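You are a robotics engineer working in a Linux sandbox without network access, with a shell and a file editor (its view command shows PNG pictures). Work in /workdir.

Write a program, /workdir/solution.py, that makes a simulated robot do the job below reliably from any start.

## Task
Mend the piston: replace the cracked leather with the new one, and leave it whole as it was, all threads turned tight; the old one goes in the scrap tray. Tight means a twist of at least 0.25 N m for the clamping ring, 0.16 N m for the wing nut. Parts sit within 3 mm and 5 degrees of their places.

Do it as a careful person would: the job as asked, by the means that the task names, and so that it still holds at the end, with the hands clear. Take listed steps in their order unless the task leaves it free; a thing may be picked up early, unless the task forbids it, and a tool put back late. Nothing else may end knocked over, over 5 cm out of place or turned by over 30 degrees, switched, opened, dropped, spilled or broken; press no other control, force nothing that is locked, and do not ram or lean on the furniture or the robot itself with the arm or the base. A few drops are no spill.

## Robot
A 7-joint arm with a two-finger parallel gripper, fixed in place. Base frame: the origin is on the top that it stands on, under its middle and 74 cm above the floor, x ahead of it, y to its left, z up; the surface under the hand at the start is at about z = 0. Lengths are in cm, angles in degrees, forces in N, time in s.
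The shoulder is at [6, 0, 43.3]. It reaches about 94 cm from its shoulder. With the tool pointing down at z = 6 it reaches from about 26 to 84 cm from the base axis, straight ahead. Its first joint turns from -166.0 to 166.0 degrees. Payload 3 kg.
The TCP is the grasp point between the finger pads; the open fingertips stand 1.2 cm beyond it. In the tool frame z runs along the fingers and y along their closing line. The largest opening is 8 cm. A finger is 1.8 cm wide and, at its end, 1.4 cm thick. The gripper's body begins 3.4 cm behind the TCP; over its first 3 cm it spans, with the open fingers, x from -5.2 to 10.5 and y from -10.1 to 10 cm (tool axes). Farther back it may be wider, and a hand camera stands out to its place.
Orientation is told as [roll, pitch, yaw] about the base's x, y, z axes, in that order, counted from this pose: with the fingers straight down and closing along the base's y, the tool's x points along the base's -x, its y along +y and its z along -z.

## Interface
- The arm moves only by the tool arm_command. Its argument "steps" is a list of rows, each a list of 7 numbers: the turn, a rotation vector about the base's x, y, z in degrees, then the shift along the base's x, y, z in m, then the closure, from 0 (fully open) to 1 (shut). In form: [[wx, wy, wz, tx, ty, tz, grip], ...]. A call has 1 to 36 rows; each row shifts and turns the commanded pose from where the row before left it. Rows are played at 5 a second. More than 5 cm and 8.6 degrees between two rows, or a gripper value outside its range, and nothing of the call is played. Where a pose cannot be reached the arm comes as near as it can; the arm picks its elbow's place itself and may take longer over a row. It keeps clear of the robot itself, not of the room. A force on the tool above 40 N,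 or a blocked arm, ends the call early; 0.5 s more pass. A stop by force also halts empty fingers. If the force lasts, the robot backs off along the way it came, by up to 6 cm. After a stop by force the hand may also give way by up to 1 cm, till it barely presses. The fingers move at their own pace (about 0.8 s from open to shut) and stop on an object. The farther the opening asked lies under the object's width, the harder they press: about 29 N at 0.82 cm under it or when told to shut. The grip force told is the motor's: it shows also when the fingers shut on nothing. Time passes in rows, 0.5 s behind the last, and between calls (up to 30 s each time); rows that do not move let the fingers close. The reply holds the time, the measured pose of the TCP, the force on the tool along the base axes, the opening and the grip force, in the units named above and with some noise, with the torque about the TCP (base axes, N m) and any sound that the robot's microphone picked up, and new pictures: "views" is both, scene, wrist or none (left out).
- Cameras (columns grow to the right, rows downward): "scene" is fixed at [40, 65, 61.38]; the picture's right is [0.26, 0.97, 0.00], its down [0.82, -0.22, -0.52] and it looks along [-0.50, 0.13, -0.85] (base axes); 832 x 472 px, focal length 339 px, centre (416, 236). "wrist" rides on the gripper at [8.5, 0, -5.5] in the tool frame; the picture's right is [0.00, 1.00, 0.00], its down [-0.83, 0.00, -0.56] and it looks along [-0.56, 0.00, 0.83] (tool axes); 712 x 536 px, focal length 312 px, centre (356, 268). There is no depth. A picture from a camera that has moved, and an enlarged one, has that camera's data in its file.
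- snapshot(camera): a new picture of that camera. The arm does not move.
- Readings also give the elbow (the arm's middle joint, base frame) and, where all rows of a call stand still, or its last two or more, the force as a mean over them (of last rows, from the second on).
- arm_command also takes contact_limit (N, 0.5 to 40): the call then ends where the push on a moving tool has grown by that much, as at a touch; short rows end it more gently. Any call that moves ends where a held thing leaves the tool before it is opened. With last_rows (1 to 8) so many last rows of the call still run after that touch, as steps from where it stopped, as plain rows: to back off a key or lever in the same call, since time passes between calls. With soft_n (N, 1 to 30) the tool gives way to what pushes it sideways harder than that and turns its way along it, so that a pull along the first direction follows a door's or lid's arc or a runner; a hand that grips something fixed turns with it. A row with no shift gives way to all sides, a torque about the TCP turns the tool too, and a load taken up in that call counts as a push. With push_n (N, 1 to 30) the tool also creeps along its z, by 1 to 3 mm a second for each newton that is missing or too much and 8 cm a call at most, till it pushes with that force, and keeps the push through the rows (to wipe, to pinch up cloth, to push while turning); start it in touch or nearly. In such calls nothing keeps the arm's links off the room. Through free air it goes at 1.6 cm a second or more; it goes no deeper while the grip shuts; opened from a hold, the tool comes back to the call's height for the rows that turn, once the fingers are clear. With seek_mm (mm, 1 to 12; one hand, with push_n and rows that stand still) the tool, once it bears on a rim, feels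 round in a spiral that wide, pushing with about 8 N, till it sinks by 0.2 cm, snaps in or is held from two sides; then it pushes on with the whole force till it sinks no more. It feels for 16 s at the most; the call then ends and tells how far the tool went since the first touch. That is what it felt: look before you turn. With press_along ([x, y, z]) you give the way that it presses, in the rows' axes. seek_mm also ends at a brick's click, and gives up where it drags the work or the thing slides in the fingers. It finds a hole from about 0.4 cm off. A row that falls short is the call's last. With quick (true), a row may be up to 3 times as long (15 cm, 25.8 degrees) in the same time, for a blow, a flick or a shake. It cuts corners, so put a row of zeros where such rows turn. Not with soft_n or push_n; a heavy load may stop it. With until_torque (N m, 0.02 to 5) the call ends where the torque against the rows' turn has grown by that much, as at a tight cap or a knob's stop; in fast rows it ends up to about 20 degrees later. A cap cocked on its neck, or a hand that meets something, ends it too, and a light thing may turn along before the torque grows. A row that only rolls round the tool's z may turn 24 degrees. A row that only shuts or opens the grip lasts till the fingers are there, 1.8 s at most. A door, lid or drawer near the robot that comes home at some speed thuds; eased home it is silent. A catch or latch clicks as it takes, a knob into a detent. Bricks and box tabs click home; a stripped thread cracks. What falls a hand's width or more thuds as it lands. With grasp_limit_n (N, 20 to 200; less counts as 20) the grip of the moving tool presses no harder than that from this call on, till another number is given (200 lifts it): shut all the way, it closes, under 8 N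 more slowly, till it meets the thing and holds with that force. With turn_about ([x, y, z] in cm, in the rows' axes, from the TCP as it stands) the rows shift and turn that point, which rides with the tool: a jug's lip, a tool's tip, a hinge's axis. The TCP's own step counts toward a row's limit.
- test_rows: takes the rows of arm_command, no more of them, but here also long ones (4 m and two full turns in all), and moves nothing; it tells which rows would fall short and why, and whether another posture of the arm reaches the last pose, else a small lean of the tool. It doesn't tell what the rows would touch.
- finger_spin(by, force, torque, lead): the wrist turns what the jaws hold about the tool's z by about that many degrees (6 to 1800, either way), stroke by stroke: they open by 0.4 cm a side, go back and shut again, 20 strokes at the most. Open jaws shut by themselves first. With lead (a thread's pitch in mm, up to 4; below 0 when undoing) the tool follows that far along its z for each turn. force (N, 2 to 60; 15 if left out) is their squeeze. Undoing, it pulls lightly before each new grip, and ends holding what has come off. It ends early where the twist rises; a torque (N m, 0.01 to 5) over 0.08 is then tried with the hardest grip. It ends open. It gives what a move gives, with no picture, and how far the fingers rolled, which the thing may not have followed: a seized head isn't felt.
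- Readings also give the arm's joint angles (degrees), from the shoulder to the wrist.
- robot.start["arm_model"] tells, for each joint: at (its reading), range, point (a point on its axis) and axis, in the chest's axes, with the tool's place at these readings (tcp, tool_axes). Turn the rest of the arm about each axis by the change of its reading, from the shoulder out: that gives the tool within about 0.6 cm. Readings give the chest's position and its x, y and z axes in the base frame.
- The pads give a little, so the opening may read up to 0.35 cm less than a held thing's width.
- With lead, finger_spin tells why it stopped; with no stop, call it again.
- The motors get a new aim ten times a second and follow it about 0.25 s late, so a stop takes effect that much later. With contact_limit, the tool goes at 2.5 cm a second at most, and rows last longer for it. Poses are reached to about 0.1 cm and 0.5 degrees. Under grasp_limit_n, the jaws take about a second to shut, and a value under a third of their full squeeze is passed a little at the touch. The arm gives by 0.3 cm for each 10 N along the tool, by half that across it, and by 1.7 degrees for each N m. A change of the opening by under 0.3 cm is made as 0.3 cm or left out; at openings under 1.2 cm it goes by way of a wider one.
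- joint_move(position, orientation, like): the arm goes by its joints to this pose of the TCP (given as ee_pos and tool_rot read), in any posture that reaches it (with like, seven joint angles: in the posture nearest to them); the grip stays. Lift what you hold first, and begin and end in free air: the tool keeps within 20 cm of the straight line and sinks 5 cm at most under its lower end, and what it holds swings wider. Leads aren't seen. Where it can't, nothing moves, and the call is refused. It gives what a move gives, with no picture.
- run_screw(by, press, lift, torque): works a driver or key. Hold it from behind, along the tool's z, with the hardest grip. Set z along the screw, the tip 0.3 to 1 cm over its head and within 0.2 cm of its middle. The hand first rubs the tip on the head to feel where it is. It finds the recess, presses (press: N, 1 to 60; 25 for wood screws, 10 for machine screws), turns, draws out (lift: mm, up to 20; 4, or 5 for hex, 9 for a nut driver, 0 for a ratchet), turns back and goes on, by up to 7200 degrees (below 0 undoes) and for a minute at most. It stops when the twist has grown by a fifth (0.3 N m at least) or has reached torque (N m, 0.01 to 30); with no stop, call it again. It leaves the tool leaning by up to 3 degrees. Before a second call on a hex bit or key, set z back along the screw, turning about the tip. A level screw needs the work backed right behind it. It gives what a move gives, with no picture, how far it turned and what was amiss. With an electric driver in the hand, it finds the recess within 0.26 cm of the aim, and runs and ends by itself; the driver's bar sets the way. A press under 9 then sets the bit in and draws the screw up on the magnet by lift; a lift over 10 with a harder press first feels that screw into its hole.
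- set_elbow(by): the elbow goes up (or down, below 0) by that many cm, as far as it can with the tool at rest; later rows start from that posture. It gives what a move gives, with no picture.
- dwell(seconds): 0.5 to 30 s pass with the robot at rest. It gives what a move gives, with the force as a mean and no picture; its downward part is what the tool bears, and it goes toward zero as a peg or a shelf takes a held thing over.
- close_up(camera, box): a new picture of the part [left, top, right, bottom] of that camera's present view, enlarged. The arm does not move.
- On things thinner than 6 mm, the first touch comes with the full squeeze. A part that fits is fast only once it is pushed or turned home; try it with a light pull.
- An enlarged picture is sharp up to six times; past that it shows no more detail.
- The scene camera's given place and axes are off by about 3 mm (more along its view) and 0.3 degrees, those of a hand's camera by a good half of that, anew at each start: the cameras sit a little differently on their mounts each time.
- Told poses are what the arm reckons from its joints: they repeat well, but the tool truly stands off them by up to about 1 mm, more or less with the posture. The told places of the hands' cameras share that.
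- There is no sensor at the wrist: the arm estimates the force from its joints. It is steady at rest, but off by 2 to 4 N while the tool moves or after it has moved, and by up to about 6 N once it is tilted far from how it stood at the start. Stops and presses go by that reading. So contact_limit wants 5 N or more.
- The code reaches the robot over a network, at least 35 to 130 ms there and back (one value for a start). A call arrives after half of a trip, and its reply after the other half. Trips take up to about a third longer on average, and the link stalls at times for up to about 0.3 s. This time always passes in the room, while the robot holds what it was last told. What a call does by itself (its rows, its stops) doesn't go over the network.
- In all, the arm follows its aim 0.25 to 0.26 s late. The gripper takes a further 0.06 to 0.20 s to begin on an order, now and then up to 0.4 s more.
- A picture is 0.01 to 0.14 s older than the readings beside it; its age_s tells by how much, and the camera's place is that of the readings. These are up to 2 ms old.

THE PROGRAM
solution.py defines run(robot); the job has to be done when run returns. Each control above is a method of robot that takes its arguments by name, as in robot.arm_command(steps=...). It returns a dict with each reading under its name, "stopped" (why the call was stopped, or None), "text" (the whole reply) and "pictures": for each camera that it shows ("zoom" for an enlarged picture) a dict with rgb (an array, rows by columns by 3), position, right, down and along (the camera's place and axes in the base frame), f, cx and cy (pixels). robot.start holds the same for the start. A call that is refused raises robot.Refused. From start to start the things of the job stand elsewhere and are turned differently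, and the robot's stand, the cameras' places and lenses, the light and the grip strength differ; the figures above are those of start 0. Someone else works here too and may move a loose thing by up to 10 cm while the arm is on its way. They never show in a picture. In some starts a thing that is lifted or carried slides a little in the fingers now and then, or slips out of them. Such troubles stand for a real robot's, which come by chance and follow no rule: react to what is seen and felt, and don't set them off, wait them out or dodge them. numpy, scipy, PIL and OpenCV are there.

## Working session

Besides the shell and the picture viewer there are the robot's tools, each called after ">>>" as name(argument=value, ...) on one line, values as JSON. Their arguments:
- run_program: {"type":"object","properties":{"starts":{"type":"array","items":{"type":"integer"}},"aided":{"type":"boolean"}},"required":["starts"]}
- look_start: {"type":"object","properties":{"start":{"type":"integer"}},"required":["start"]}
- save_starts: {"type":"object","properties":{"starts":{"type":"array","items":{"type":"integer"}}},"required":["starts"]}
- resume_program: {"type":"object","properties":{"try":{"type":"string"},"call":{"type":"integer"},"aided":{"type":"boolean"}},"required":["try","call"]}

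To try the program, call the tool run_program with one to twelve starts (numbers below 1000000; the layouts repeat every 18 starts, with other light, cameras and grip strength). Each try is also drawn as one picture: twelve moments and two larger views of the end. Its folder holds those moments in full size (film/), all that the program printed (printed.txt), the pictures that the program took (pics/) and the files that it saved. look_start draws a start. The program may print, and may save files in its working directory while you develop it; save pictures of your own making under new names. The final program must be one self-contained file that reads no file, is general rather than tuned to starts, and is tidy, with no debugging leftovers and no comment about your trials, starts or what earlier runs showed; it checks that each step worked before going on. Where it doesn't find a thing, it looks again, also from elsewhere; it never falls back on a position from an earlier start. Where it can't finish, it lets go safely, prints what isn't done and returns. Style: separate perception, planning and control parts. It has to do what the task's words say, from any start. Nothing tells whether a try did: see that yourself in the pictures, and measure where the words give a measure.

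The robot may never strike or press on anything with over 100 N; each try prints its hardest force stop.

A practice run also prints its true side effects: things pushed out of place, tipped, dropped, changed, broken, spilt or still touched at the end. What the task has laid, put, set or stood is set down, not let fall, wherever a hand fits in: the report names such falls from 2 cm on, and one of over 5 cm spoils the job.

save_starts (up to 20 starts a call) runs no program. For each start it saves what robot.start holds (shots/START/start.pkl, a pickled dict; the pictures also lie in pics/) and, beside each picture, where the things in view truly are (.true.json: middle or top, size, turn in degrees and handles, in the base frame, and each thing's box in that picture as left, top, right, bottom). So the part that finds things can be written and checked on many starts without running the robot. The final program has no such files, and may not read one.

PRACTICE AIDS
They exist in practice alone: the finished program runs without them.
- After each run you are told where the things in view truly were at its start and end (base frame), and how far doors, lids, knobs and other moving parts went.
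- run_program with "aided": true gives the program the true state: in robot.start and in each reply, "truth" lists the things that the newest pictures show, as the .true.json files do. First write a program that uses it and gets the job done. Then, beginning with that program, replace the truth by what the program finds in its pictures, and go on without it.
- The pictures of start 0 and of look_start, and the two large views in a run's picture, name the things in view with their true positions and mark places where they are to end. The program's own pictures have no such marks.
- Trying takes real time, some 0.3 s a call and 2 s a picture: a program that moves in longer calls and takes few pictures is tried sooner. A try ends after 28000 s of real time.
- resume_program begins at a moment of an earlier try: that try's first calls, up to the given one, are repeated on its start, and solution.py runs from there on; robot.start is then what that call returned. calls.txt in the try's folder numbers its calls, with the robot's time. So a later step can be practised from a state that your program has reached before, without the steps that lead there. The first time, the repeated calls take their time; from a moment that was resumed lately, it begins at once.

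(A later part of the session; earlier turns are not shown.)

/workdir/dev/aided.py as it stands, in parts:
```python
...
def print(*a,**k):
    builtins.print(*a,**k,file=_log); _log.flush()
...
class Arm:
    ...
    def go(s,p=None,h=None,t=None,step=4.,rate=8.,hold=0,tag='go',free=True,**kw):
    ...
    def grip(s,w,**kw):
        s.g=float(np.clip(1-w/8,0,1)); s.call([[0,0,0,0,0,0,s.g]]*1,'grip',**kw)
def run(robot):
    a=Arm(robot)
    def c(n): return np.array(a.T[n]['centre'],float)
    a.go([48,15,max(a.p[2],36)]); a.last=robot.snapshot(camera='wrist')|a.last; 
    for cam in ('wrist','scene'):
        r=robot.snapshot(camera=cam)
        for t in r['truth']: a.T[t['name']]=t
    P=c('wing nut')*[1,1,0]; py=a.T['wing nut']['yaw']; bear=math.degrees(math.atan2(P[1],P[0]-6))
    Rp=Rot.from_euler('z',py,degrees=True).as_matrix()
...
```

```bash
cd /workdir; for s in 1 4; do echo == $s; grep "held" runs/016_start$s/log.txt | awk '{printf "%s", $1; for(i=1;i<=NF;i++) if($i=="held"){printf " "; for(j=i+1;j<=NF&&j<i+8;j++){ if($j=="stopped")break; printf "%s ",$j}}; printf "| "}' | cut -c1-2600; echo; done; echo; grep -n "^turn\|^pull" runs/016_start8/log.txt | sed -n '25,60p' | cut -c1-170 | head -12;  echo; grep -A1 "^turn" runs/016_start4/log.txt | grep -v "^pull\|^--" | sed -n '21,80p' | sed "s/'size[^]]*\]//; s/'tilt.*//" | cut -c1-170 | paste - - | cut -c1-230 | sed -n '6,10p;19,23p'
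```

```text
== 1
lift [0.02 0.01 0.2 ] tilt 0 | carry [-0.05 -0.02 0.25] tilt 0 | lower [-0.02 0.04 0.19] tilt 0 | set [0.01 0.05 0.23] tilt 0 | lift [-0.07 0.02 0.74] tilt 0 | carry [-0.02 0.02 0.7 ] tilt 0 | lower [-0.06 0.04 0.69] tilt 0 | set [-0.02 -0.03 0.62] tilt 0 | lift [-0.01 -0.02 1.04] tilt 0 | carry [-0.09 -0.03 1. ] tilt 0 | lower [-0.03 0.03 1.02] tilt 0 | set [-0.11 -0.01 0.99] tilt 0 | lift [-0. 0.02 1.65] tilt 0 | carry [0.1 0. 1.68] tilt 0 | lower [0.11 0.02 1.65] tilt 0 | set [ 0.07 -0.03 1.67] tilt 0 | lift [-0.33 0.02 0.87] tilt 0 | carry [-0.45 -0.04 0.84] tilt 0 | go [-0.45 -0.04 0.81] tilt 0 | go [-0.34 0.03 0.85] tilt 0 | lift [-0.36 -0.05 0.95] tilt 0 | carry [-0.37 -0.02 0.84] tilt 0 | align [-0.3 0.03 0.91] tilt 0 | align [-0.37 -0.04 0.86] tilt 0 | down [-0.3 0.01 0.89] tilt 0 | lift [-0.09 -0. 1.69] tilt 0 | carry [-0.06 0.01 1.73] tilt 0 | align [-0.06 -0.06 1.69] tilt 0 | align [-0.05 -0.05 1.69] tilt 0 | down [-0.08 -0.04 1.74] tilt 0 | turn thing left the tool; the commanded pose | lift [ 0.03 -0. 1.01] tilt 0 | carry [ 0.01 -0.02 1.05] tilt 0 | align [ 0. -0.01 1.05] tilt 0 | align [-0.01 -0.01 1.04] tilt 0 | down [-0.03 0.04 0.96] tilt 0 | lift [0.14 0.03 0.66] tilt 0 | carry [0.09 0.02 0.66] tilt 0 | align [ 0.14 -0. 0.67] tilt 0 | align [ 0.13 -0. 0.63] tilt 0 | down [0.04 0.05 0.66] tilt 0 | lift [-0.05 -0.01 0.24] tilt 0 | carry [-0.11 -0.01 0.21] tilt 0 | align [-0.04 -0.06 0.21] tilt 0 | align [-0.03 -0.05 0.21] tilt 0 | down [-0.06 -0.04 0.31] tilt 0 | 

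== 4
lift [ 0.04 -0.02 0.26] tilt 0 | carry [-0.07 0.02 0.3 ] tilt 0 | lower [-0.08 0.01 0.31] tilt 0 | set [-0.06 0. 0.29] tilt 0 | lift [ 0. -0. 0.79] tilt 0 | carry [-0.02 0.02 1.17] tilt 0 | lower [-0.04 0.01 1.18] tilt 0 | set [-0.05 0. 1.16] tilt 0 | lift [-0.01 0.03 1.03] tilt 0 | carry [-0.01 0.08 0.99] tilt 0 | lower [0. 0.03 1.04] tilt 0 | set [-0.07 0.03 0.98] tilt 0 | lift [-0.03 -0.04 1.69] tilt 0 | carry [-0. 0.07 1.7 ] tilt 0 | lower [0.01 0.02 1.6 ] tilt 0 | set [-0.07 0.08 1.64] tilt 0 | lift [-0.37 0.05 0.9 ] tilt 0 | carry [-0.37 0.01 0.9 ] tilt 0 | go [-0.29 0.03 0.91] tilt 0 | go [-0.32 0.08 0.86] tilt 0 | lift [-0.24 -0.04 0.94] tilt 0 | carry [-0.31 0.03 0.89] tilt 0 | align [-0.33 0.09 0.86] tilt 0 | align [-0.39 0.09 0.93] tilt 0 | down [-0.3 0.09 0.89] tilt 0 | lift [-0.02 0.05 1.69] tilt 0 | carry [ 0.07 -0.03 1.68] tilt 0 | align [ 0.05 -0.04 1.68] tilt 0 | align [ 0.05 -0.04 1.68] tilt 0 | down [ 0.05 -0.06 1.7 ] tilt 0 | turn thing left the tool; the commanded pose | lift [-0.04 0.06 1.05] tilt 0 | carry [-0.01 0.04 1.11] tilt 0 | align [0.03 0.04 1.09] tilt 0 | align [0.03 0.05 1.09] tilt 0 | down [-0.07 0.07 1.1 ] tilt 0 | lift [-0.07 0.06 0.81] tilt 0 | carry [-0. 0.05 0.72] tilt 0 | align [-0.03 0.01 0.76] tilt 0 | align [-0.04 -0. 0.81] tilt 0 | down [-0.06 0.01 0.81] tilt 0 | seek [-0.04 -0.01 0.81] tilt 0  from two sides; | down [ 0.05 -0. 0.8 ] tilt 0 | lift [ 0.04 -0. 0.18] tilt 0 | carry [ 0.1 -0.07 0.15] tilt 0 | align [ 0.1 -0. 0.19] tilt 0 | align [ 0.06 -0. 0.16] tilt 0 | down [ 0.09 -0.05 0.23] tilt 0 | 


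80:turn t 132.0 [51.99, 7.94, 14.21] [0.1, -0.1, -179.8] F [0.7, -2.5, 0.3] Mz 0.07 w 1.92 30.8   
81:pull t 133.2 [52.01, 7.96, 14.49] [0.1, -0.1, -180.0] F [1.1, -1.3, -1.2] Mz -0.05 w 1.92 30.4   
121:turn t 193.8 [52.02, 7.94, 10.34] [0.3, 0.1, -179.9] F [-1.9, 0.7, -0.4] Mz 0.04 w 4.88 31.3   
122:pull t 194.9 [52.03, 8.01, 10.63] [0.1, -0.2, 179.9] F [0.3, -1.3, 0.4] Mz -0.06 w 1.78 0.1  stopped in row 3: the held thing left the tool; the commanded pose is  

     {'name': 'clamping ring', 'centre': [52.0, 8.0, 8.1], , 'yaw': -16.0, 	turn t 402.8 [51.98, 7.95, 10.33] [0.1, 0.0, -0.5] F [3.1, -2.2, -0.8] Mz 0.05 w 4.75 40.7   
     {'name': 'clamping ring', 'centre': [52.0, 8.0, 8.0], , 'yaw': 164.0, 	turn t 414.6 [51.98, 7.94, 10.3] [0.0, -0.2, -0.6] F [2.4, -0.9, 0.0] Mz 0.16 w 4.75 40.5   
     {'name': 'clamping ring', 'centre': [52.0, 8.0, 7.9], , 'yaw': -16.0, 	turn t 422.9 [51.97, 7.97, 10.49] [0.0, -0.1, 130.4] F [2.3, -4.1, 3.9] Mz 0.13 w 1.19 41.0  stopped in row 7: the held thing left the tool; the commanded
     {'name': 'clamping ring', 'centre': [52.0, 8.0, 7.9], , 'yaw': -52.0, 	turn t 500.7 [52.06, 7.94, 14.04] [-0.1, 0.1, -0.1] F [4.8, -4.9, 1.6] Mz 0.15 w 1.93 41.1   
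     {'name': 'wing nut', 'centre': [52.0, 8.0, 13.8], , 'yaw': -179.0, 	turn t 511.5 [51.98, 7.93, 13.94] [0.0, 0.2, -0.2] F [1.9, -6.0, 0.6] Mz 0.08 w 1.93 41.2   
     {'name': 'wing nut', 'centre': [52.0, 8.0, 13.2], , 'yaw': -1.0, 	turn t 606.4 [52.05, 7.95, 13.34] [0.0, 0.1, -1.1] F [5.0, -6.4, 0.4] Mz 0.08 w 1.93 41.1   
     {'name': 'wing nut', 'centre': [52.0, 8.0, 13.1], , 'yaw': 179.0, 	turn t 619.3 [52.0, 7.95, 13.31] [-0.1, -0.2, 1.6] F [1.9, -3.8, 1.8] Mz -0.14 w 1.93 41.0  stopped in row 23: the torque grew by the amount asked; the comman
     {'name': 'wing nut', 'centre': [52.0, 8.0, 13.0], , 'yaw': 2.0, 	
```

```bash
cd /workdir; python3 - <<'EOF'
src=open('dev/aided.py').read()
head=src[:src.index('def run(robot):')]
open('dev/aided_head.py','w').write(head)
EOF
cat > dev/e14.py <<'EOF'
def run(robot):
    a=Arm(robot); up=lambda z:np.array([0,0,z])
    P=np.array([42,23,0.]); a.cur='clamping ring'; n=a.cur; a.g=0.1
    a.go(P+up(19)); a.go(h=-90,t=38); a.go(P+up(12)); z=9.5
    a.go(P+up(z))
    for k in range(16):
        a.grip(0,grasp_limit_n=50)
        a.go(a.p+up(0.2*120/360),h=a.h+120,rate=8.4,free=False,tag='turn'); print('    ',a.T[n]['centre'],a.T[n]['yaw'],a.T[n]['tilt'],a.last['moment'],a.last['joint angles'])
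        z0=a.pos[2]; a.go(a.p+up(0.35),hold=1,free=False,tag='pull')
        if a.pos[2]-z0>0.2: break
        a.go(a.p-up(0.35),free=False); a.grip(6.5); z+=0.2/3
        a.go(P+up(z),h=a.h-120,rate=8.4,tag='ret')
    a.held=n
    a.go(a.p+up(6.5),contact_limit=10,tag='lift'); robot.close_up(camera='wrist',box=[200,230,512,536])
    a.go(a.p-up(7),step=0.3,contact_limit=5,tag='down',free=False); a.held=None
    for k in range(16):
        if k: a.grip(0,grasp_limit_n=50)
        st=a.go(a.p-up(0.2*120/360+(0.1 if k==0 else 0)),h=a.h-120,rate=5,free=False,until_torque=0.5,tag='turn'); print('    ',a.T[n]['centre'],a.T[n]['yaw'],a.T[n]['tilt'],a.last['moment'])
        if st: break
        a.grip(6.5); z-=0.2/3
        a.go(P+up(z),h=30,rate=8.4,tag='ret')
    a.grip(6.5)
EOF
cat dev/aided_head.py dev/e14.py > solution.py; sed -n 108,114p runs/016_start2/calls.txt
```

```text
108 162.9 s arm_command
109 164.7 s arm_command
110 165.6 s arm_command
111 166.5 s arm_command
112 167.5 s arm_command
113 169.2 s arm_command
114 170.3 s arm_command
```

>>> resume_program(try="016_start2", call=114, aided=true)

```text
start 2: the program ran to its end; ended at 472 s after 132 calls; force stops 0; side effects: none; picture: runs/017_start2/film.png
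truly, at the start (base frame, cm): new leather middle [59.8, 31.0, 0.9], turned 36.0 degrees; valve rubber middle [42.0, 23.0, 9.4], turned 0.0 degrees; valve weight middle [42.0, 23.0, 10.4], turned 0.0 degrees; clamping ring middle [42.0, 23.0, 7.8], turned 0.0 degrees; wing nut middle [42.0, 23.0, 13.0], turned 0.0 degrees; cracked leather middle [42.0, 23.0, 6.9], turned 0.0 degrees; pist scrap top [69.3, 10.7, 0.4], turned 98.0 degrees; scrap tray middle [69.3, 10.7, 1.3], turned 98.0 degrees
truly, at the end (base frame, cm): new leather middle [59.8, 31.0, 0.9], turned 36.0 degrees; valve rubber middle [45.9, 4.1, 0.3], turned -1.0 degrees; valve weight middle [38.1, 4.0, 0.8], turned 0.0 degrees; clamping ring middle [42.0, 23.0, 7.8], turned 112.0 degrees; wing nut middle [30.0, 3.9, 1.2], turned -179.0 degrees; cracked leather middle [42.0, 23.0, 6.9], turned 0.0 degrees; pist scrap top [69.3, 10.7, 0.4], turned 98.0 degrees; parts rest middle [15.0, 20.0, 1.1], turned 0.0 degrees; scrap tray middle [69.3, 10.7, 1.3], turned 98.0 degrees; leaflet middle [18.9, 48.3, 13.3], turned 10.0 degrees; pump barrel middle [72.0, 56.0, 11.0], turned 0.0 degrees
```

```bash
cd /workdir; grep -v "^go\|^ret\|^grip" runs/017_start2/log.txt | awk '{ if ($0 ~ /^ /) printf " | %s", $0; else printf "\n%s", $0}' | sed 's/  */ /g; s/ t [0-9.]* / /' | cut -c1-230
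```

```text
turn [42.06, 23.02, 9.55] [0.7, 38.1, 30.4] F [-3.2, 3.4, 2.1] Mz 0.07 w 4.93 31.9 | [42.0, 23.0, 7.9] 120.0 0 [0.27, -0.25, 0.07] [89.5, 65.5, -58.1, 115.0, 52.1, 82.7, -34.1]
pull [42.06, 23.03, 9.56] [0.4, 38.1, 30.1] F [0.2, 3.8, -8.1] Mz 0.07 w 4.93 32.1 
turn [42.04, 23.04, 9.56] [0.7, 38.1, 30.3] F [-2.5, 2.7, 1.6] Mz 0.16 w 4.93 32.0 | [42.0, 23.0, 7.9] -120.0 0 [0.24, -0.22, 0.16] [89.8, 66.0, -58.5, 114.9, 52.6, 83.2, -34.3]
pull [42.04, 23.04, 9.56] [0.5, 38.1, 30.5] F [1.6, 2.7, -9.0] Mz 0.09 w 4.93 32.3 
turn [42.05, 23.02, 9.54] [0.7, 37.9, 30.6] F [-2.4, 0.6, -0.6] Mz -0.05 w 4.93 31.5 | [42.0, 23.0, 8.0] 0.0 0 [0.29, -0.09, -0.05] [90.0, 66.1, -58.6, 115.1, 52.7, 83.1, -34.6]
pull [42.05, 23.02, 9.55] [0.5, 37.9, 30.2] F [0.7, 1.6, -10.4] Mz -0.05 w 4.93 32.4 
turn [42.05, 23.06, 9.53] [0.3, 38.1, 30.2] F [-3.3, 0.3, 0.3] Mz 0.07 w 4.93 31.8 | [42.0, 23.0, 8.1] 120.0 0 [0.04, -0.47, 0.07] [90.1, 66.3, -58.7, 114.9, 52.7, 83.2, -34.3]
pull [42.05, 23.06, 9.53] [0.3, 38.0, 30.3] F [-1.1, 2.4, -10.1] Mz 0.07 w 4.93 32.2 
turn [42.05, 23.03, 9.73] [0.3, 38.2, 30.5] F [-4.5, 0.1, 4.8] Mz 0.05 w 4.93 32.3 | [42.0, 23.0, 8.1] -120.0 0 [0.15, -0.33, 0.05] [90.8, 67.1, -59.5, 114.9, 53.2, 84.1, -34.9]
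pull [42.05, 23.03, 9.73] [0.3, 38.1, 30.4] F [0.3, 1.8, -9.3] Mz 0.02 w 4.93 32.1 
turn [42.07, 23.04, 9.78] [0.4, 38.2, 30.3] F [-2.9, 0.5, 3.6] Mz -0.15 w 4.93 32.2 | [42.0, 23.0, 8.2] 0.0 0 [0.16, -0.27, -0.15] [90.9, 67.5, -59.8, 114.7, 53.6, 84.6, -34.9]
pull [42.07, 23.04, 9.78] [0.4, 37.9, 30.4] F [0.0, 1.1, -6.8] Mz -0.1 w 4.93 31.8 
turn [42.07, 23.03, 9.71] [0.1, 38.0, 30.2] F [-3.5, 1.9, 0.0] Mz 0.03 w 4.93 31.9 | [42.0, 23.0, 8.3] 120.0 0 [-0.1, -0.3, 0.03] [91.2, 67.6, -59.9, 114.8, 53.8, 84.4, -34.9]
pull [42.07, 23.03, 9.71] [0.1, 38.0, 30.0] F [0.2, 2.0, -11.4] Mz 0.01 w 4.93 32.1 
turn [42.03, 23.05, 9.84] [0.1, 38.2, 30.2] F [-1.9, 0.8, 0.1] Mz 0.12 w 4.93 31.7 | [42.0, 23.0, 8.3] -120.0 0 [0.02, -0.36, 0.12] [91.7, 68.4, -60.7, 114.8, 54.4, 85.3, -35.3]
pull [42.03, 23.05, 9.84] [0.2, 38.1, 30.1] F [-0.2, 3.1, -10.4] Mz 0.18 w 4.93 32.0 
turn [42.03, 23.04, 9.98] [0.1, 38.0, 30.1] F [-2.2, 0.8, 2.4] Mz 0.03 w 4.93 32.6 | [42.0, 23.0, 8.4] 0.0 0 [0.02, -0.24, 0.03] [92.1, 68.7, -61.2, 114.9, 54.7, 85.7, -35.5]
pull [42.03, 23.04, 9.99] [0.1, 38.0, 30.2] F [1.3, 1.9, -8.7] Mz 0.11 w 4.93 32.4 
turn [42.04, 23.03, 10.0] [0.0, 38.1, 30.2] F [-0.4, -1.9, 1.3] Mz -0.12 w 4.93 31.6 | [42.0, 23.0, 8.5] 121.0 0 [0.21, -0.2, -0.12] [92.4, 69.2, -61.5, 114.8, 55.1, 86.1, -35.8]
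pull [42.04, 23.03, 10.0] [0.1, 38.1, 30.1] F [1.9, 0.5, -9.0] Mz -0.1 w 4.93 32.1 
turn [42.06, 23.03, 10.19] [0.2, 38.1, 30.5] F [-3.2, -0.3, 5.8] Mz -0.06 w 4.93 32.4 | [42.0, 23.0, 8.5] -119.0 0 [0.17, -0.46, -0.06] [92.8, 69.5, -62.0, 114.9, 55.3, 86.5, -36.2]
pull [42.06, 23.03, 10.19] [0.2, 38.1, 30.4] F [1.1, 0.9, -8.2] Mz -0.03 w 4.93 31.4 
turn [42.05, 23.02, 10.17] [0.4, 38.2, 30.6] F [-1.3, 1.7, 1.1] Mz -0.08 w 4.93 32.0 | [42.0, 23.0, 8.6] 1.0 0 [-0.02, -0.33, -0.08] [92.7, 69.6, -62.0, 114.8, 55.4, 86.7, -36.3]
pull [42.05, 23.02, 10.17] [0.5, 38.2, 30.5] F [1.4, 2.9, -9.2] Mz -0.05 w 4.93 32.1 
turn [42.05, 23.04, 10.3] [0.3, 38.2, 30.2] F [-1.0, -0.6, 1.3] Mz -0.14 w 4.93 32.0 | [42.0, 23.0, 8.6] 121.0 0 [-0.04, -0.33, -0.14] [93.1, 70.1, -62.6, 114.8, 55.9, 87.4, -36.4]
pull [42.03, 23.04, 10.55] [0.5, 38.2, 30.2] F [-1.4, 0.1, -1.7] Mz -0.14 w 4.93 32.0 
lift [41.98, 23.02, 17.14] [0.5, 38.2, 30.2] F [-2.0, 0.5, -1.1] Mz -0.06 w 4.93 32.4 held [-1.08 -0.04 1.36] tilt 0 
down [42.02, 23.03, 10.3] [0.4, 37.8, 30.1] F [-0.3, 2.0, -1.1] Mz -0.06 w 4.93 31.7 held [-1.02 -0.03 1.36] tilt 0 stopped in row 24: the force on the tool changed by as much as was ask 
turn [42.02, 23.02, 10.27] [0.3, 38.2, -89.9] F [-2.4, 0.7, 7.9] Mz -0.07 w 4.93 31.8 | [42.0, 23.0, 8.5] 1.0 0 [-0.28, -0.16, -0.07]
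turn [42.02, 23.0, 10.22] [0.4, 37.9, -89.7] F [-2.0, 0.1, 0.7] Mz -0.05 w 4.93 31.6 | [42.0, 23.0, 8.5] -119.0 0 [-0.11, -0.18, -0.05]
turn [42.04, 23.03, 10.17] [0.3, 38.0, -90.0] F [-0.1, 0.2, 0.2] Mz -0.22 w 4.93 32.3 | [42.0, 23.0, 8.4] 121.0 0 [-0.09, -0.06, -0.22]
turn [42.03, 23.01, 10.21] [0.4, 37.8, -89.7] F [-2.1, 2.1, 3.0] Mz -0.13 w 4.93 31.9 | [42.0, 23.0, 8.3] 2.0 0 [-0.31, -0.14, -0.13]
turn [42.03, 23.01, 10.02] [0.1, 37.8, -90.1] F [-1.8, 1.3, 1.7] Mz -0.21 w 4.93 31.9 | [42.0, 23.0, 8.3] -119.0 0 [-0.3, -0.4, -0.21]
turn [42.02, 23.02, 10.04] [0.3, 38.0, -90.0] F [-0.1, -0.9, 2.0] Mz -0.02 w 4.93 32.2 | [42.0, 23.0, 8.2] 121.0 0 [-0.02, -0.07, -0.02]
turn [42.02, 23.03, 10.08] [0.0, 38.0, -89.8] F [-2.3, 1.3, 3.3] Mz -0.09 w 4.93 31.9 | [42.0, 23.0, 8.1] 1.0 0 [-0.21, -0.18, -0.09]
turn [42.03, 22.96, 9.84] [0.2, 37.7, -90.0] F [0.7, -0.2, 2.7] Mz -0.13 w 4.93 32.2 | [42.0, 23.0, 8.1] -119.0 0 [-0.26, 0.01, -0.13]
turn [42.01, 22.99, 9.93] [0.2, 37.9, -89.9] F [-3.7, 0.1, 1.5] Mz -0.18 w 4.93 31.8 | [42.0, 23.0, 8.0] 121.0 0 [-0.27, -0.21, -0.18]
turn [42.04, 22.98, 9.76] [-0.1, 38.0, -90.0] F [-4.0, -0.9, 1.8] Mz -0.13 w 4.93 32.3 | [42.0, 23.0, 7.9] 1.0 0 [-0.17, 0.03, -0.13]
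turn [42.04, 22.98, 9.69] [-0.1, 38.0, -89.9] F [-0.6, -0.2, 1.9] Mz -0.17 w 4.93 32.1 | [42.0, 23.0, 7.9] -119.0 0 [-0.29, -0.04, -0.17]
turn [42.02, 23.0, 9.7] [0.0, 38.0, -90.0] F [1.2, -1.8, 0.5] Mz -0.11 w 4.93 32.2 | [42.0, 23.0, 7.8] 121.0 0 [-0.12, 0.06, -0.11]
turn [42.06, 23.0, 9.62] [0.0, 37.8, 7.0] F [-1.9, 0.5, 1.5] Mz -0.52 w 4.78 26.9 stopped in row 6: the torque grew by the amount asked; the commanded p | [42.0, 23.0, 7.8] 112.0 0 [-0.12, -0.34, -0.52]
```

```bash
cd /workdir; ls; ls dev runs; cat dev/aided.py
```

```text
dev
pics
runs
shots
solution.py
start0
dev:
aided.py
aided_head.py
base.py
e1.py
e10.py
e11.py
e12.py
e13.py
e14.py
e2.py
e3.py
e4.py
e5.py
e6.py
e7.py
e8.py
e9.py
mont.py
ov.py

runs:
002_start5
003_start5
004_start5
005_start5
006_start5
007_start5
008_start5
009_start5
010_start5
011_start5
012_start5
013_start5
014_start5
015_start5
016_start1
016_start2
016_start4
016_start8
017_start2
import math, builtins
import numpy as np
from scipy.spatial.transform import Rotation as Rot
_log=open('log.txt','w')
def print(*a,**k):
    builtins.print(*a,**k,file=_log); _log.flush()
R0=np.diag([-1.,1,-1])
def tool(h,t=0): return Rot.from_euler('ZY',[h,t],degrees=True).as_matrix()@R0
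class Lost(Exception): pass
class Arm:
    def __init__(s,robot):
        s.r=robot; s.last=robot.start; s.p=s.pos; s.R=s.rot; s.h=0.; s.t=0.; s.g=0.; s.T={}; s.upd(); s.held=None
    pos=property(lambda s:np.array(s.last['ee_pos'],float))
    rot=property(lambda s:Rot.from_euler('xyz',s.last['tool_rot'],degrees=True).as_matrix()@R0)
    def upd(s):
        for t in s.last.get('truth',[]):
            o=s.T.get(t['name'])
            if o and 'centre' in t and t['name']!=getattr(s,'cur',None) and np.linalg.norm(np.array(o['centre'])-t['centre'])>0.5: print('!!MOVED',t['name'],o['centre'],t['centre'],t['tilt'],'t',s.last['t'],s.last['ee_pos'])
            s.T[t['name']]=t
    def call(s,rows,tag,**kw):
        s.last=s.r.arm_command(steps=rows,**kw); s.upd(); l=s.last
        x=''
        if s.held:
            t=s.T[s.held]; x=f"held {np.round(s.rot.T@(np.array(t['centre'])-s.pos),2)} tilt {t['tilt']}"
        print(tag,'t',l['t'],l['ee_pos'],l['tool_rot'],'F',l['contact_force'],'Mz',l['moment'][2],'w',l['gripper_width'],l['grasp_force'],x,(l['stopped'] or '')[:70],[x for x in l['text'].split('\n') if 'sound' in x or 'heard' in x] or '')
        if s.held and l['stopped'] and 'left the tool' in l['stopped']:
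            n=s.held; s.held=None; s.p=s.pos; s.R=s.rot
            s.last=s.r.dwell(seconds=3); s.r.snapshot(camera='wrist'); s.last=s.r.snapshot(camera='scene')|s.last; s.upd(); print('!!LOST',n,s.T[n]); raise Lost()
    def go(s,p=None,h=None,t=None,step=4.,rate=8.,hold=0,tag='go',free=True,**kw):
        p=s.p if p is None else np.array(p,float); h=s.h if h is None else h; t=s.t if t is None else t
        n=max(1,math.ceil(max(np.linalg.norm(p-s.p)/step,math.hypot(h-s.h,t-s.t)/rate)))
        rows=[];R=s.R; p0=s.p; h0=s.h
        for i in range(1,n+1):
            Rn=tool(s.h+(h-s.h)*i/n,s.t+(t-s.t)*i/n)
            rows.append([*Rot.from_matrix(Rn@R.T).as_rotvec(degrees=True),*((p-s.p)/n/100),s.g]); R=Rn
        rows=[[float(v) for v in r] for r in rows]+[[0,0,0,0,0,0,s.g]]*hold
        while rows:
            s.call(rows[:36],tag,**kw); rows=rows[36:]
            if s.last['stopped']: break
        if s.last['stopped']:
            s.p=s.pos; s.R=s.rot
            y=s.R[:,1]; a=math.degrees(math.atan2(-y[0],y[1])); mid=(h+h0)/2; s.h=a+360*round((mid-a)/360)
            if 'line' in s.last['stopped']:
                d=(p-p0)/np.linalg.norm(p-p0); s.p=p0+d*((s.pos-p0)@d); s.R=R; s.h=h
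        else:
            s.p=p; s.R=R; s.h=h; s.t=t
            if free: s.p=p+0.5*(s.pos-p)
        return s.last['stopped']
    def grip(s,w,**kw):
        s.g=float(np.clip(1-w/8,0,1)); s.call([[0,0,0,0,0,0,s.g]]*1,'grip',**kw)
def run(robot):
    a=Arm(robot)
    def c(n): return np.array(a.T[n]['centre'],float)
    a.go([48,15,max(a.p[2],36)]); a.last=robot.snapshot(camera='wrist')|a.last; 
    for cam in ('wrist','scene'):
        r=robot.snapshot(camera=cam)
        for t in r['truth']: a.T[t['name']]=t
    P=c('wing nut')*[1,1,0]; py=a.T['wing nut']['yaw']; bear=math.degrees(math.atan2(P[1],P[0]-6))
    Rp=Rot.from_euler('z',py,degrees=True).as_matrix()
    spots={n:P+Rp@[x,-19,0] for n,x in (('wing nut',-12),('valve weight',-4),('valve rubber',4),('clamping ring',12))}
    up=lambda z:np.array([0,0,z])
    def over(xy,z,h=None,t=None):
        a.go([*a.p[:2],max(a.p[2],z)]); a.go([*xy[:2],max(a.p[2],z)],h,t)
    def unscrew(n,z,pitch,rise):
        for k in range(16):
            a.grip(0,grasp_limit_n=50)
            a.go(a.p+up(pitch/2),h=a.h+180,rate=20,free=False,tag='turn')
            z0=a.pos[2]; a.go(a.p+up(0.3),hold=2,free=False,tag='pull')
            if a.pos[2]-z0>0.13: return
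            a.go(a.p-up(0.3),free=False); a.grip(6.8)
            a.go(P+up(z+rise*(k+1)),h=a.h-180,rate=20,tag='ret')
    def putdown(n,xy,gz,h=None,t=None):
        a.go(a.p+up(0.1),tag='lift')
        a.held=n
        a.go([*a.p[:2],13.9+gz],contact_limit=10,tag='lift'); a.go([*xy[:2],a.p[2]],h,t,tag='carry')
        a.go([*xy[:2],gz+1.2],tag='lower'); a.go([*xy[:2],gz-0.6],step=0.3,contact_limit=5,tag='set'); a.held=None
        a.grip(a.last['gripper_width']+0.8); a.go(a.p+up(8))
    def look(n):
        r=robot.snapshot(camera='wrist'); a.last={**a.last,'truth':r['truth']}; a.cur=None; a.upd(); a.cur=n
    def pick(n,gz,h,t=0,d=0):
        for i in range(3):
            q=c(n); over(q,17,h,t); a.grip(8); a.go([*q[:2],9]); look(n)
            if np.linalg.norm(c(n)-q)<0.3: break
        G=c(n)*[1,1,0]+up(gz)+d*Rot.from_euler('z',h,degrees=True).apply([1,0,0])
        a.go(G+up(2.5)); a.go(G,step=0.5,contact_limit=6); a.grip(0,grasp_limit_n=50); a.held=n
    def insert(n,gz,seat,h,t=0):
        a.go([*a.p[:2],14.2+gz],tag='lift'); a.go(P+up(14.2+gz),h,t,tag='carry')
        for i in range(2):
            e=(P-c(n))*[1,1,0]; a.go(a.p+e,tag='align',free=False)
        for i in range(5):
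            a.go([*a.p[:2],seat+gz-0.5],step=0.25,contact_limit=5,tag='down',free=False)
            if c(n)[2]-a.T[n]['size'][2]/2<seat+0.2: break
            a.call([[0,0,0,0,0,0,1]]*3,'seek',push_n=6,seek_mm=3,press_along=[0,0,-1]); a.p=a.pos; a.R=a.rot
        a.held=None
    def screw(n,z,pitch,zmin):
        for k in range(18):
            if k: a.grip(0,grasp_limit_n=50)
            st=a.go([*a.p[:2],max(zmin,a.p[2]-pitch/2-(0.1 if k==0 else 0))],h=a.h-180,rate=8,free=False,until_torque=0.4,tag='turn'); print('    ',a.T[n])
            if st and k>5: break
            a.grip(6.8); z-=pitch/2
            a.go(P+up(max(z,zmin+0.1)),h=py+180,rate=20,tag='ret')
        a.grip(6.8); a.go(a.p+up(8))
    try:
        a.cur='wing nut'; over(P,20,py); a.grip(6.8); a.go(P+up(15)); a.go(P+up(13.2)); unscrew('wing nut',13.2,0.15,0.075); putdown('wing nut',spots['wing nut'],1.4,py)
        a.cur='valve weight'; over(P,17,py); a.grip(7); a.go(P+up(12)); a.go(P+up(11.2)); a.grip(0,grasp_limit_n=50); putdown('valve weight',spots['valve weight'],1.5)
        a.cur='valve rubber'; over(P,17,py); a.grip(7.5); a.go(P+up(11.5)); a.go(P+up(10.5)); a.grip(0,grasp_limit_n=50); putdown('valve rubber',spots['valve rubber'],1.3)
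        a.cur='clamping ring'; over(P,17,py); a.grip(7); a.go(P+up(11.5)); a.go(P+up(10.25)); unscrew('clamping ring',10.25,0.2,0); putdown('clamping ring',spots['clamping ring'],3.1,py)
        a.cur='cracked leather'; over(P,19,py,40); a.grip(8); G=P+Rp@[0.3,0,7.8]; a.go(G+up(8)); a.go(G,contact_limit=6); a.grip(0,grasp_limit_n=50)
        a.held='cracked leather'; a.go(G+up(8.5),contact_limit=10,tag='lift')
        T=np.array(a.T['pist scrap']['top'])*[1,1,0]; S=P+Rp@[20,-19,0]
        a.go([*S[:2],16.3],py-90,tag='carry'); a.go(S+up(3)); a.go(S+up(1),step=0.3,contact_limit=5); a.held=None; a.grip(7); a.go(a.p+up(8))
        a.cur='new leather'; N=c('new leather'); b=math.degrees(math.atan2(N[1],N[0]-6))
        pick('new leather',1.8,b-90,40,0.3); insert('new leather',1.8,6.0,py,40); a.grip(7); a.go(a.p+up(10))
        a.cur='clamping ring'; pick('clamping ring',3.1,py,0); insert('clamping ring',3.1,7.2,py+180); screw('clamping ring',10.3,0.2,10.15)
        a.cur='valve rubber'; pick('valve rubber',1.33,py,0); insert('valve rubber',1.33,9.2,py); a.grip(7); a.go(a.p+up(8))
        a.cur='valve weight'; pick('valve weight',1.5,py,0); insert('valve weight',1.5,9.7,py); a.grip(7); a.go(a.p+up(8))
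        a.cur='wing nut'; pick('wing nut',1.4,py,0); insert('wing nut',1.4,12.7,py+180); screw('wing nut',14.1,0.15,13.1)
    except Lost: builtins.print('lost')
```

```bash
cd /workdir; cat dev/ov.py dev/mont.py; cat solution.py | tail -120; cat shots/1/pics/000_wrist.true.json | head -150
```

```text
import json,numpy as np,cv2,sys
def load(f):
    d=json.load(open(f.replace('.png','.json')))
    p={k:(np.array(v,float) if isinstance(v,list) else v) for k,v in d.items()}
    p['rgb']=cv2.imread(f)[:,:,::-1].copy(); return p
def project(pic,P):
    d=np.array(P,float)-pic['position']; z=d@pic['along']
    return np.stack([pic['cx']+pic['f']*(d@pic['right'])/z,pic['cy']+pic['f']*(d@pic['down'])/z],-1)
def ray(pic,u,v):
    d=pic['along']+(u-pic['cx'])/pic['f']*pic['right']+(v-pic['cy'])/pic['f']*pic['down']; return d/np.linalg.norm(d)
def onplane(pic,u,v,n,p0):
    d=ray(pic,u,v); n=np.array(n,float); return pic['position']+d*((np.array(p0)-pic['position'])@n)/(d@n)
def rectify(pic,o,ex,ey,xr,yr,s=60):
    X,Y=np.meshgrid(np.arange(xr[0],xr[1],1/s),np.arange(yr[1],yr[0],-1/s))
    P=np.array(o,float)+X[...,None]*np.array(ex,float)+Y[...,None]*np.array(ey,float)
    uv=project(pic,P).astype(np.float32)-0.5
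    im=cv2.remap(pic['rgb'],uv[...,0],uv[...,1],cv2.INTER_CUBIC)
    im=(255*(im/255.)**0.7).astype(np.uint8)
    for x in range(int(np.ceil(xr[0])),int(xr[1])+1):
        u=int(round((x-xr[0])*s)); im[::4,min(u,im.shape[1]-1)]=(0,255,0); cv2.putText(im,str(x),(u+2,12),0,.4,(255,255,0))
    for y in range(int(np.ceil(yr[0])),int(yr[1])+1):
        v=int(round((yr[1]-y)*s)); im[min(v,im.shape[0]-1),::4]=(0,255,0); cv2.putText(im,str(y),(2,v-2),0,.4,(255,255,0))
    return im
def save(f,im): cv2.imwrite(f,im[:,:,::-1])
import sys
from PIL import Image
out=sys.argv[1]; cols=int(sys.argv[2]); sc=float(sys.argv[3]); fs=sys.argv[4:]
ims=[Image.open(f).convert('RGB') for f in fs]
w=int(max(i.width for i in ims)*sc); h=int(max(i.height for i in ims)*sc)
rows=(len(ims)+cols-1)//cols
M=Image.new('RGB',(w*cols,h*rows))
for k,i in enumerate(ims): M.paste(i.resize((int(i.width*sc),int(i.height*sc)),Image.LANCZOS),((k%cols)*w,(k//cols)*h))
M.save(out)
import math, builtins
import numpy as np
from scipy.spatial.transform import Rotation as Rot
_log=open('log.txt','w')
def print(*a,**k):
    builtins.print(*a,**k,file=_log); _log.flush()
R0=np.diag([-1.,1,-1])
def tool(h,t=0): return Rot.from_euler('ZY',[h,t],degrees=True).as_matrix()@R0
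class Lost(Exception): pass
class Arm:
    def __init__(s,robot):
        s.r=robot; s.last=robot.start; s.p=s.pos; s.R=s.rot; s.h=0.; s.t=0.; s.g=0.; s.T={}; s.upd(); s.held=None
    pos=property(lambda s:np.array(s.last['ee_pos'],float))
    rot=property(lambda s:Rot.from_euler('xyz',s.last['tool_rot'],degrees=True).as_matrix()@R0)
    def upd(s):
        for t in s.last.get('truth',[]):
            o=s.T.get(t['name'])
            if o and 'centre' in t and t['name']!=getattr(s,'cur',None) and np.linalg.norm(np.array(o['centre'])-t['centre'])>0.5: print('!!MOVED',t['name'],o['centre'],t['centre'],t['tilt'],'t',s.last['t'],s.last['ee_pos'])
            s.T[t['name']]=t
    def call(s,rows,tag,**kw):
        s.last=s.r.arm_command(steps=rows,**kw); s.upd(); l=s.last
        x=''
        if s.held:
            t=s.T[s.held]; x=f"held {np.round(s.rot.T@(np.array(t['centre'])-s.pos),2)} tilt {t['tilt']}"
        print(tag,'t',l['t'],l['ee_pos'],l['tool_rot'],'F',l['contact_force'],'Mz',l['moment'][2],'w',l['gripper_width'],l['grasp_force'],x,(l['stopped'] or '')[:70],[x for x in l['text'].split('\n') if 'sound' in x or 'heard' in x] or '')
        if s.held and l['stopped'] and 'left the tool' in l['stopped']:
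            n=s.held; s.held=None; s.p=s.pos; s.R=s.rot
            s.last=s.r.dwell(seconds=3); s.r.snapshot(camera='wrist'); s.last=s.r.snapshot(camera='scene')|s.last; s.upd(); print('!!LOST',n,s.T[n]); raise Lost()
    def go(s,p=None,h=None,t=None,step=4.,rate=8.,hold=0,tag='go',free=True,**kw):
        p=s.p if p is None else np.array(p,float); h=s.h if h is None else h; t=s.t if t is None else t
        n=max(1,math.ceil(max(np.linalg.norm(p-s.p)/step,math.hypot(h-s.h,t-s.t)/rate)))
        rows=[];R=s.R; p0=s.p; h0=s.h
        for i in range(1,n+1):
            Rn=tool(s.h+(h-s.h)*i/n,s.t+(t-s.t)*i/n)
            rows.append([*Rot.from_matrix(Rn@R.T).as_rotvec(degrees=True),*((p-s.p)/n/100),s.g]); R=Rn
        rows=[[float(v) for v in r] for r in rows]+[[0,0,0,0,0,0,s.g]]*hold
        while rows:
            s.call(rows[:36],tag,**kw); rows=rows[36:]
            if s.last['stopped']: break
        if s.last['stopped']:
            s.p=s.pos; s.R=s.rot
            y=s.R[:,1]; a=math.degrees(math.atan2(-y[0],y[1])); mid=(h+h0)/2; s.h=a+360*round((mid-a)/360)
            if 'line' in s.last['stopped']:
                d=(p-p0)/np.linalg.norm(p-p0); s.p=p0+d*((s.pos-p0)@d); s.R=R; s.h=h
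        else:
            s.p=p; s.R=R; s.h=h; s.t=t
            if free: s.p=p+0.5*(s.pos-p)
        return s.last['stopped']
    def grip(s,w,**kw):
        s.g=float(np.clip(1-w/8,0,1)); s.call([[0,0,0,0,0,0,s.g]]*1,'grip',**kw)
def run(robot):
    a=Arm(robot); up=lambda z:np.array([0,0,z])
    P=np.array([42,23,0.]); a.cur='clamping ring'; n=a.cur; a.g=0.1
    a.go(P+up(19)); a.go(h=-90,t=38); a.go(P+up(12)); z=9.5
    a.go(P+up(z))
    for k in range(16):
        a.grip(0,grasp_limit_n=50)
        a.go(a.p+up(0.2*120/360),h=a.h+120,rate=8.4,free=False,tag='turn'); print('    ',a.T[n]['centre'],a.T[n]['yaw'],a.T[n]['tilt'],a.last['moment'],a.last['joint angles'])
        z0=a.pos[2]; a.go(a.p+up(0.35),hold=1,free=False,tag='pull')
        if a.pos[2]-z0>0.2: break
        a.go(a.p-up(0.35),free=False); a.grip(6.5); z+=0.2/3
        a.go(P+up(z),h=a.h-120,rate=8.4,tag='ret')
    a.held=n
    a.go(a.p+up(6.5),contact_limit=10,tag='lift'); robot.close_up(camera='wrist',box=[200,230,512,536])
    a.go(a.p-up(7),step=0.3,contact_limit=5,tag='down',free=False); a.held=None
    for k in range(16):
        if k: a.grip(0,grasp_limit_n=50)
        st=a.go(a.p-up(0.2*120/360+(0.1 if k==0 else 0)),h=a.h-120,rate=5,free=False,until_torque=0.5,tag='turn'); print('    ',a.T[n]['centre'],a.T[n]['yaw'],a.T[n]['tilt'],a.last['moment'])
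        if st: break
        a.grip(6.5); z-=0.2/3
        a.go(P+up(z),h=30,rate=8.4,tag='ret')
    a.grip(6.5)
{"time_s": 0.0, "things": [{"name": "new leather", "centre": [70.6, 5.1, 0.9], "size": [5.8, 5.7, 1.7], "yaw": -84.0, "tilt": 0, "foot_top_z": [0.0, 1.7], "box": [145, 350, 177, 372]}, {"name": "valve rubber", "centre": [57.0, 13.0, 9.4], "size": [5.6, 5.3, 0.5], "yaw": 0.0, "tilt": 0, "foot_top_z": [9.2, 9.7], "box": [127, 328, 172, 358]}, {"name": "valve weight", "centre": [57.0, 13.0, 10.4], "size": [4.2, 4.0, 1.5], "yaw": 0.0, "tilt": 0, "foot_top_z": [9.7, 11.2], "box": [129, 335, 165, 361]}, {"name": "clamping ring", "centre": [57.0, 13.0, 7.8], "size": [5.0, 5.0, 2.8], "yaw": 0.0, "tilt": 0, "foot_top_z": [6.4, 9.2], "box": [138, 321, 176, 344]}, {"name": "wing nut", "centre": [57.0, 13.0, 13.0], "size": [5.0, 2.0, 2.4], "yaw": 0.0, "tilt": 0, "foot_top_z": [11.8, 14.2], "box": [121, 351, 149, 383]}, {"name": "cracked leather", "centre": [57.0, 13.0, 6.9], "size": [5.8, 5.7, 1.7], "yaw": 0.0, "tilt": 0, "foot_top_z": [6.0, 7.7], "box": [135, 313, 182, 346]}, {"name": "pist scrap", "top": [82.3, 13.6, 0.4], "size": [12.4, 10.4], "yaw": 104.0}, {"name": "leaflet", "centre": [23.5, 42.8, 13.3], "size": [42.0, 19.3, 26.5], "yaw": 0.0, "tilt": 0, "foot_top_z": [0.0, 26.5], "box": [267, 0, 571, 407]}]}
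```

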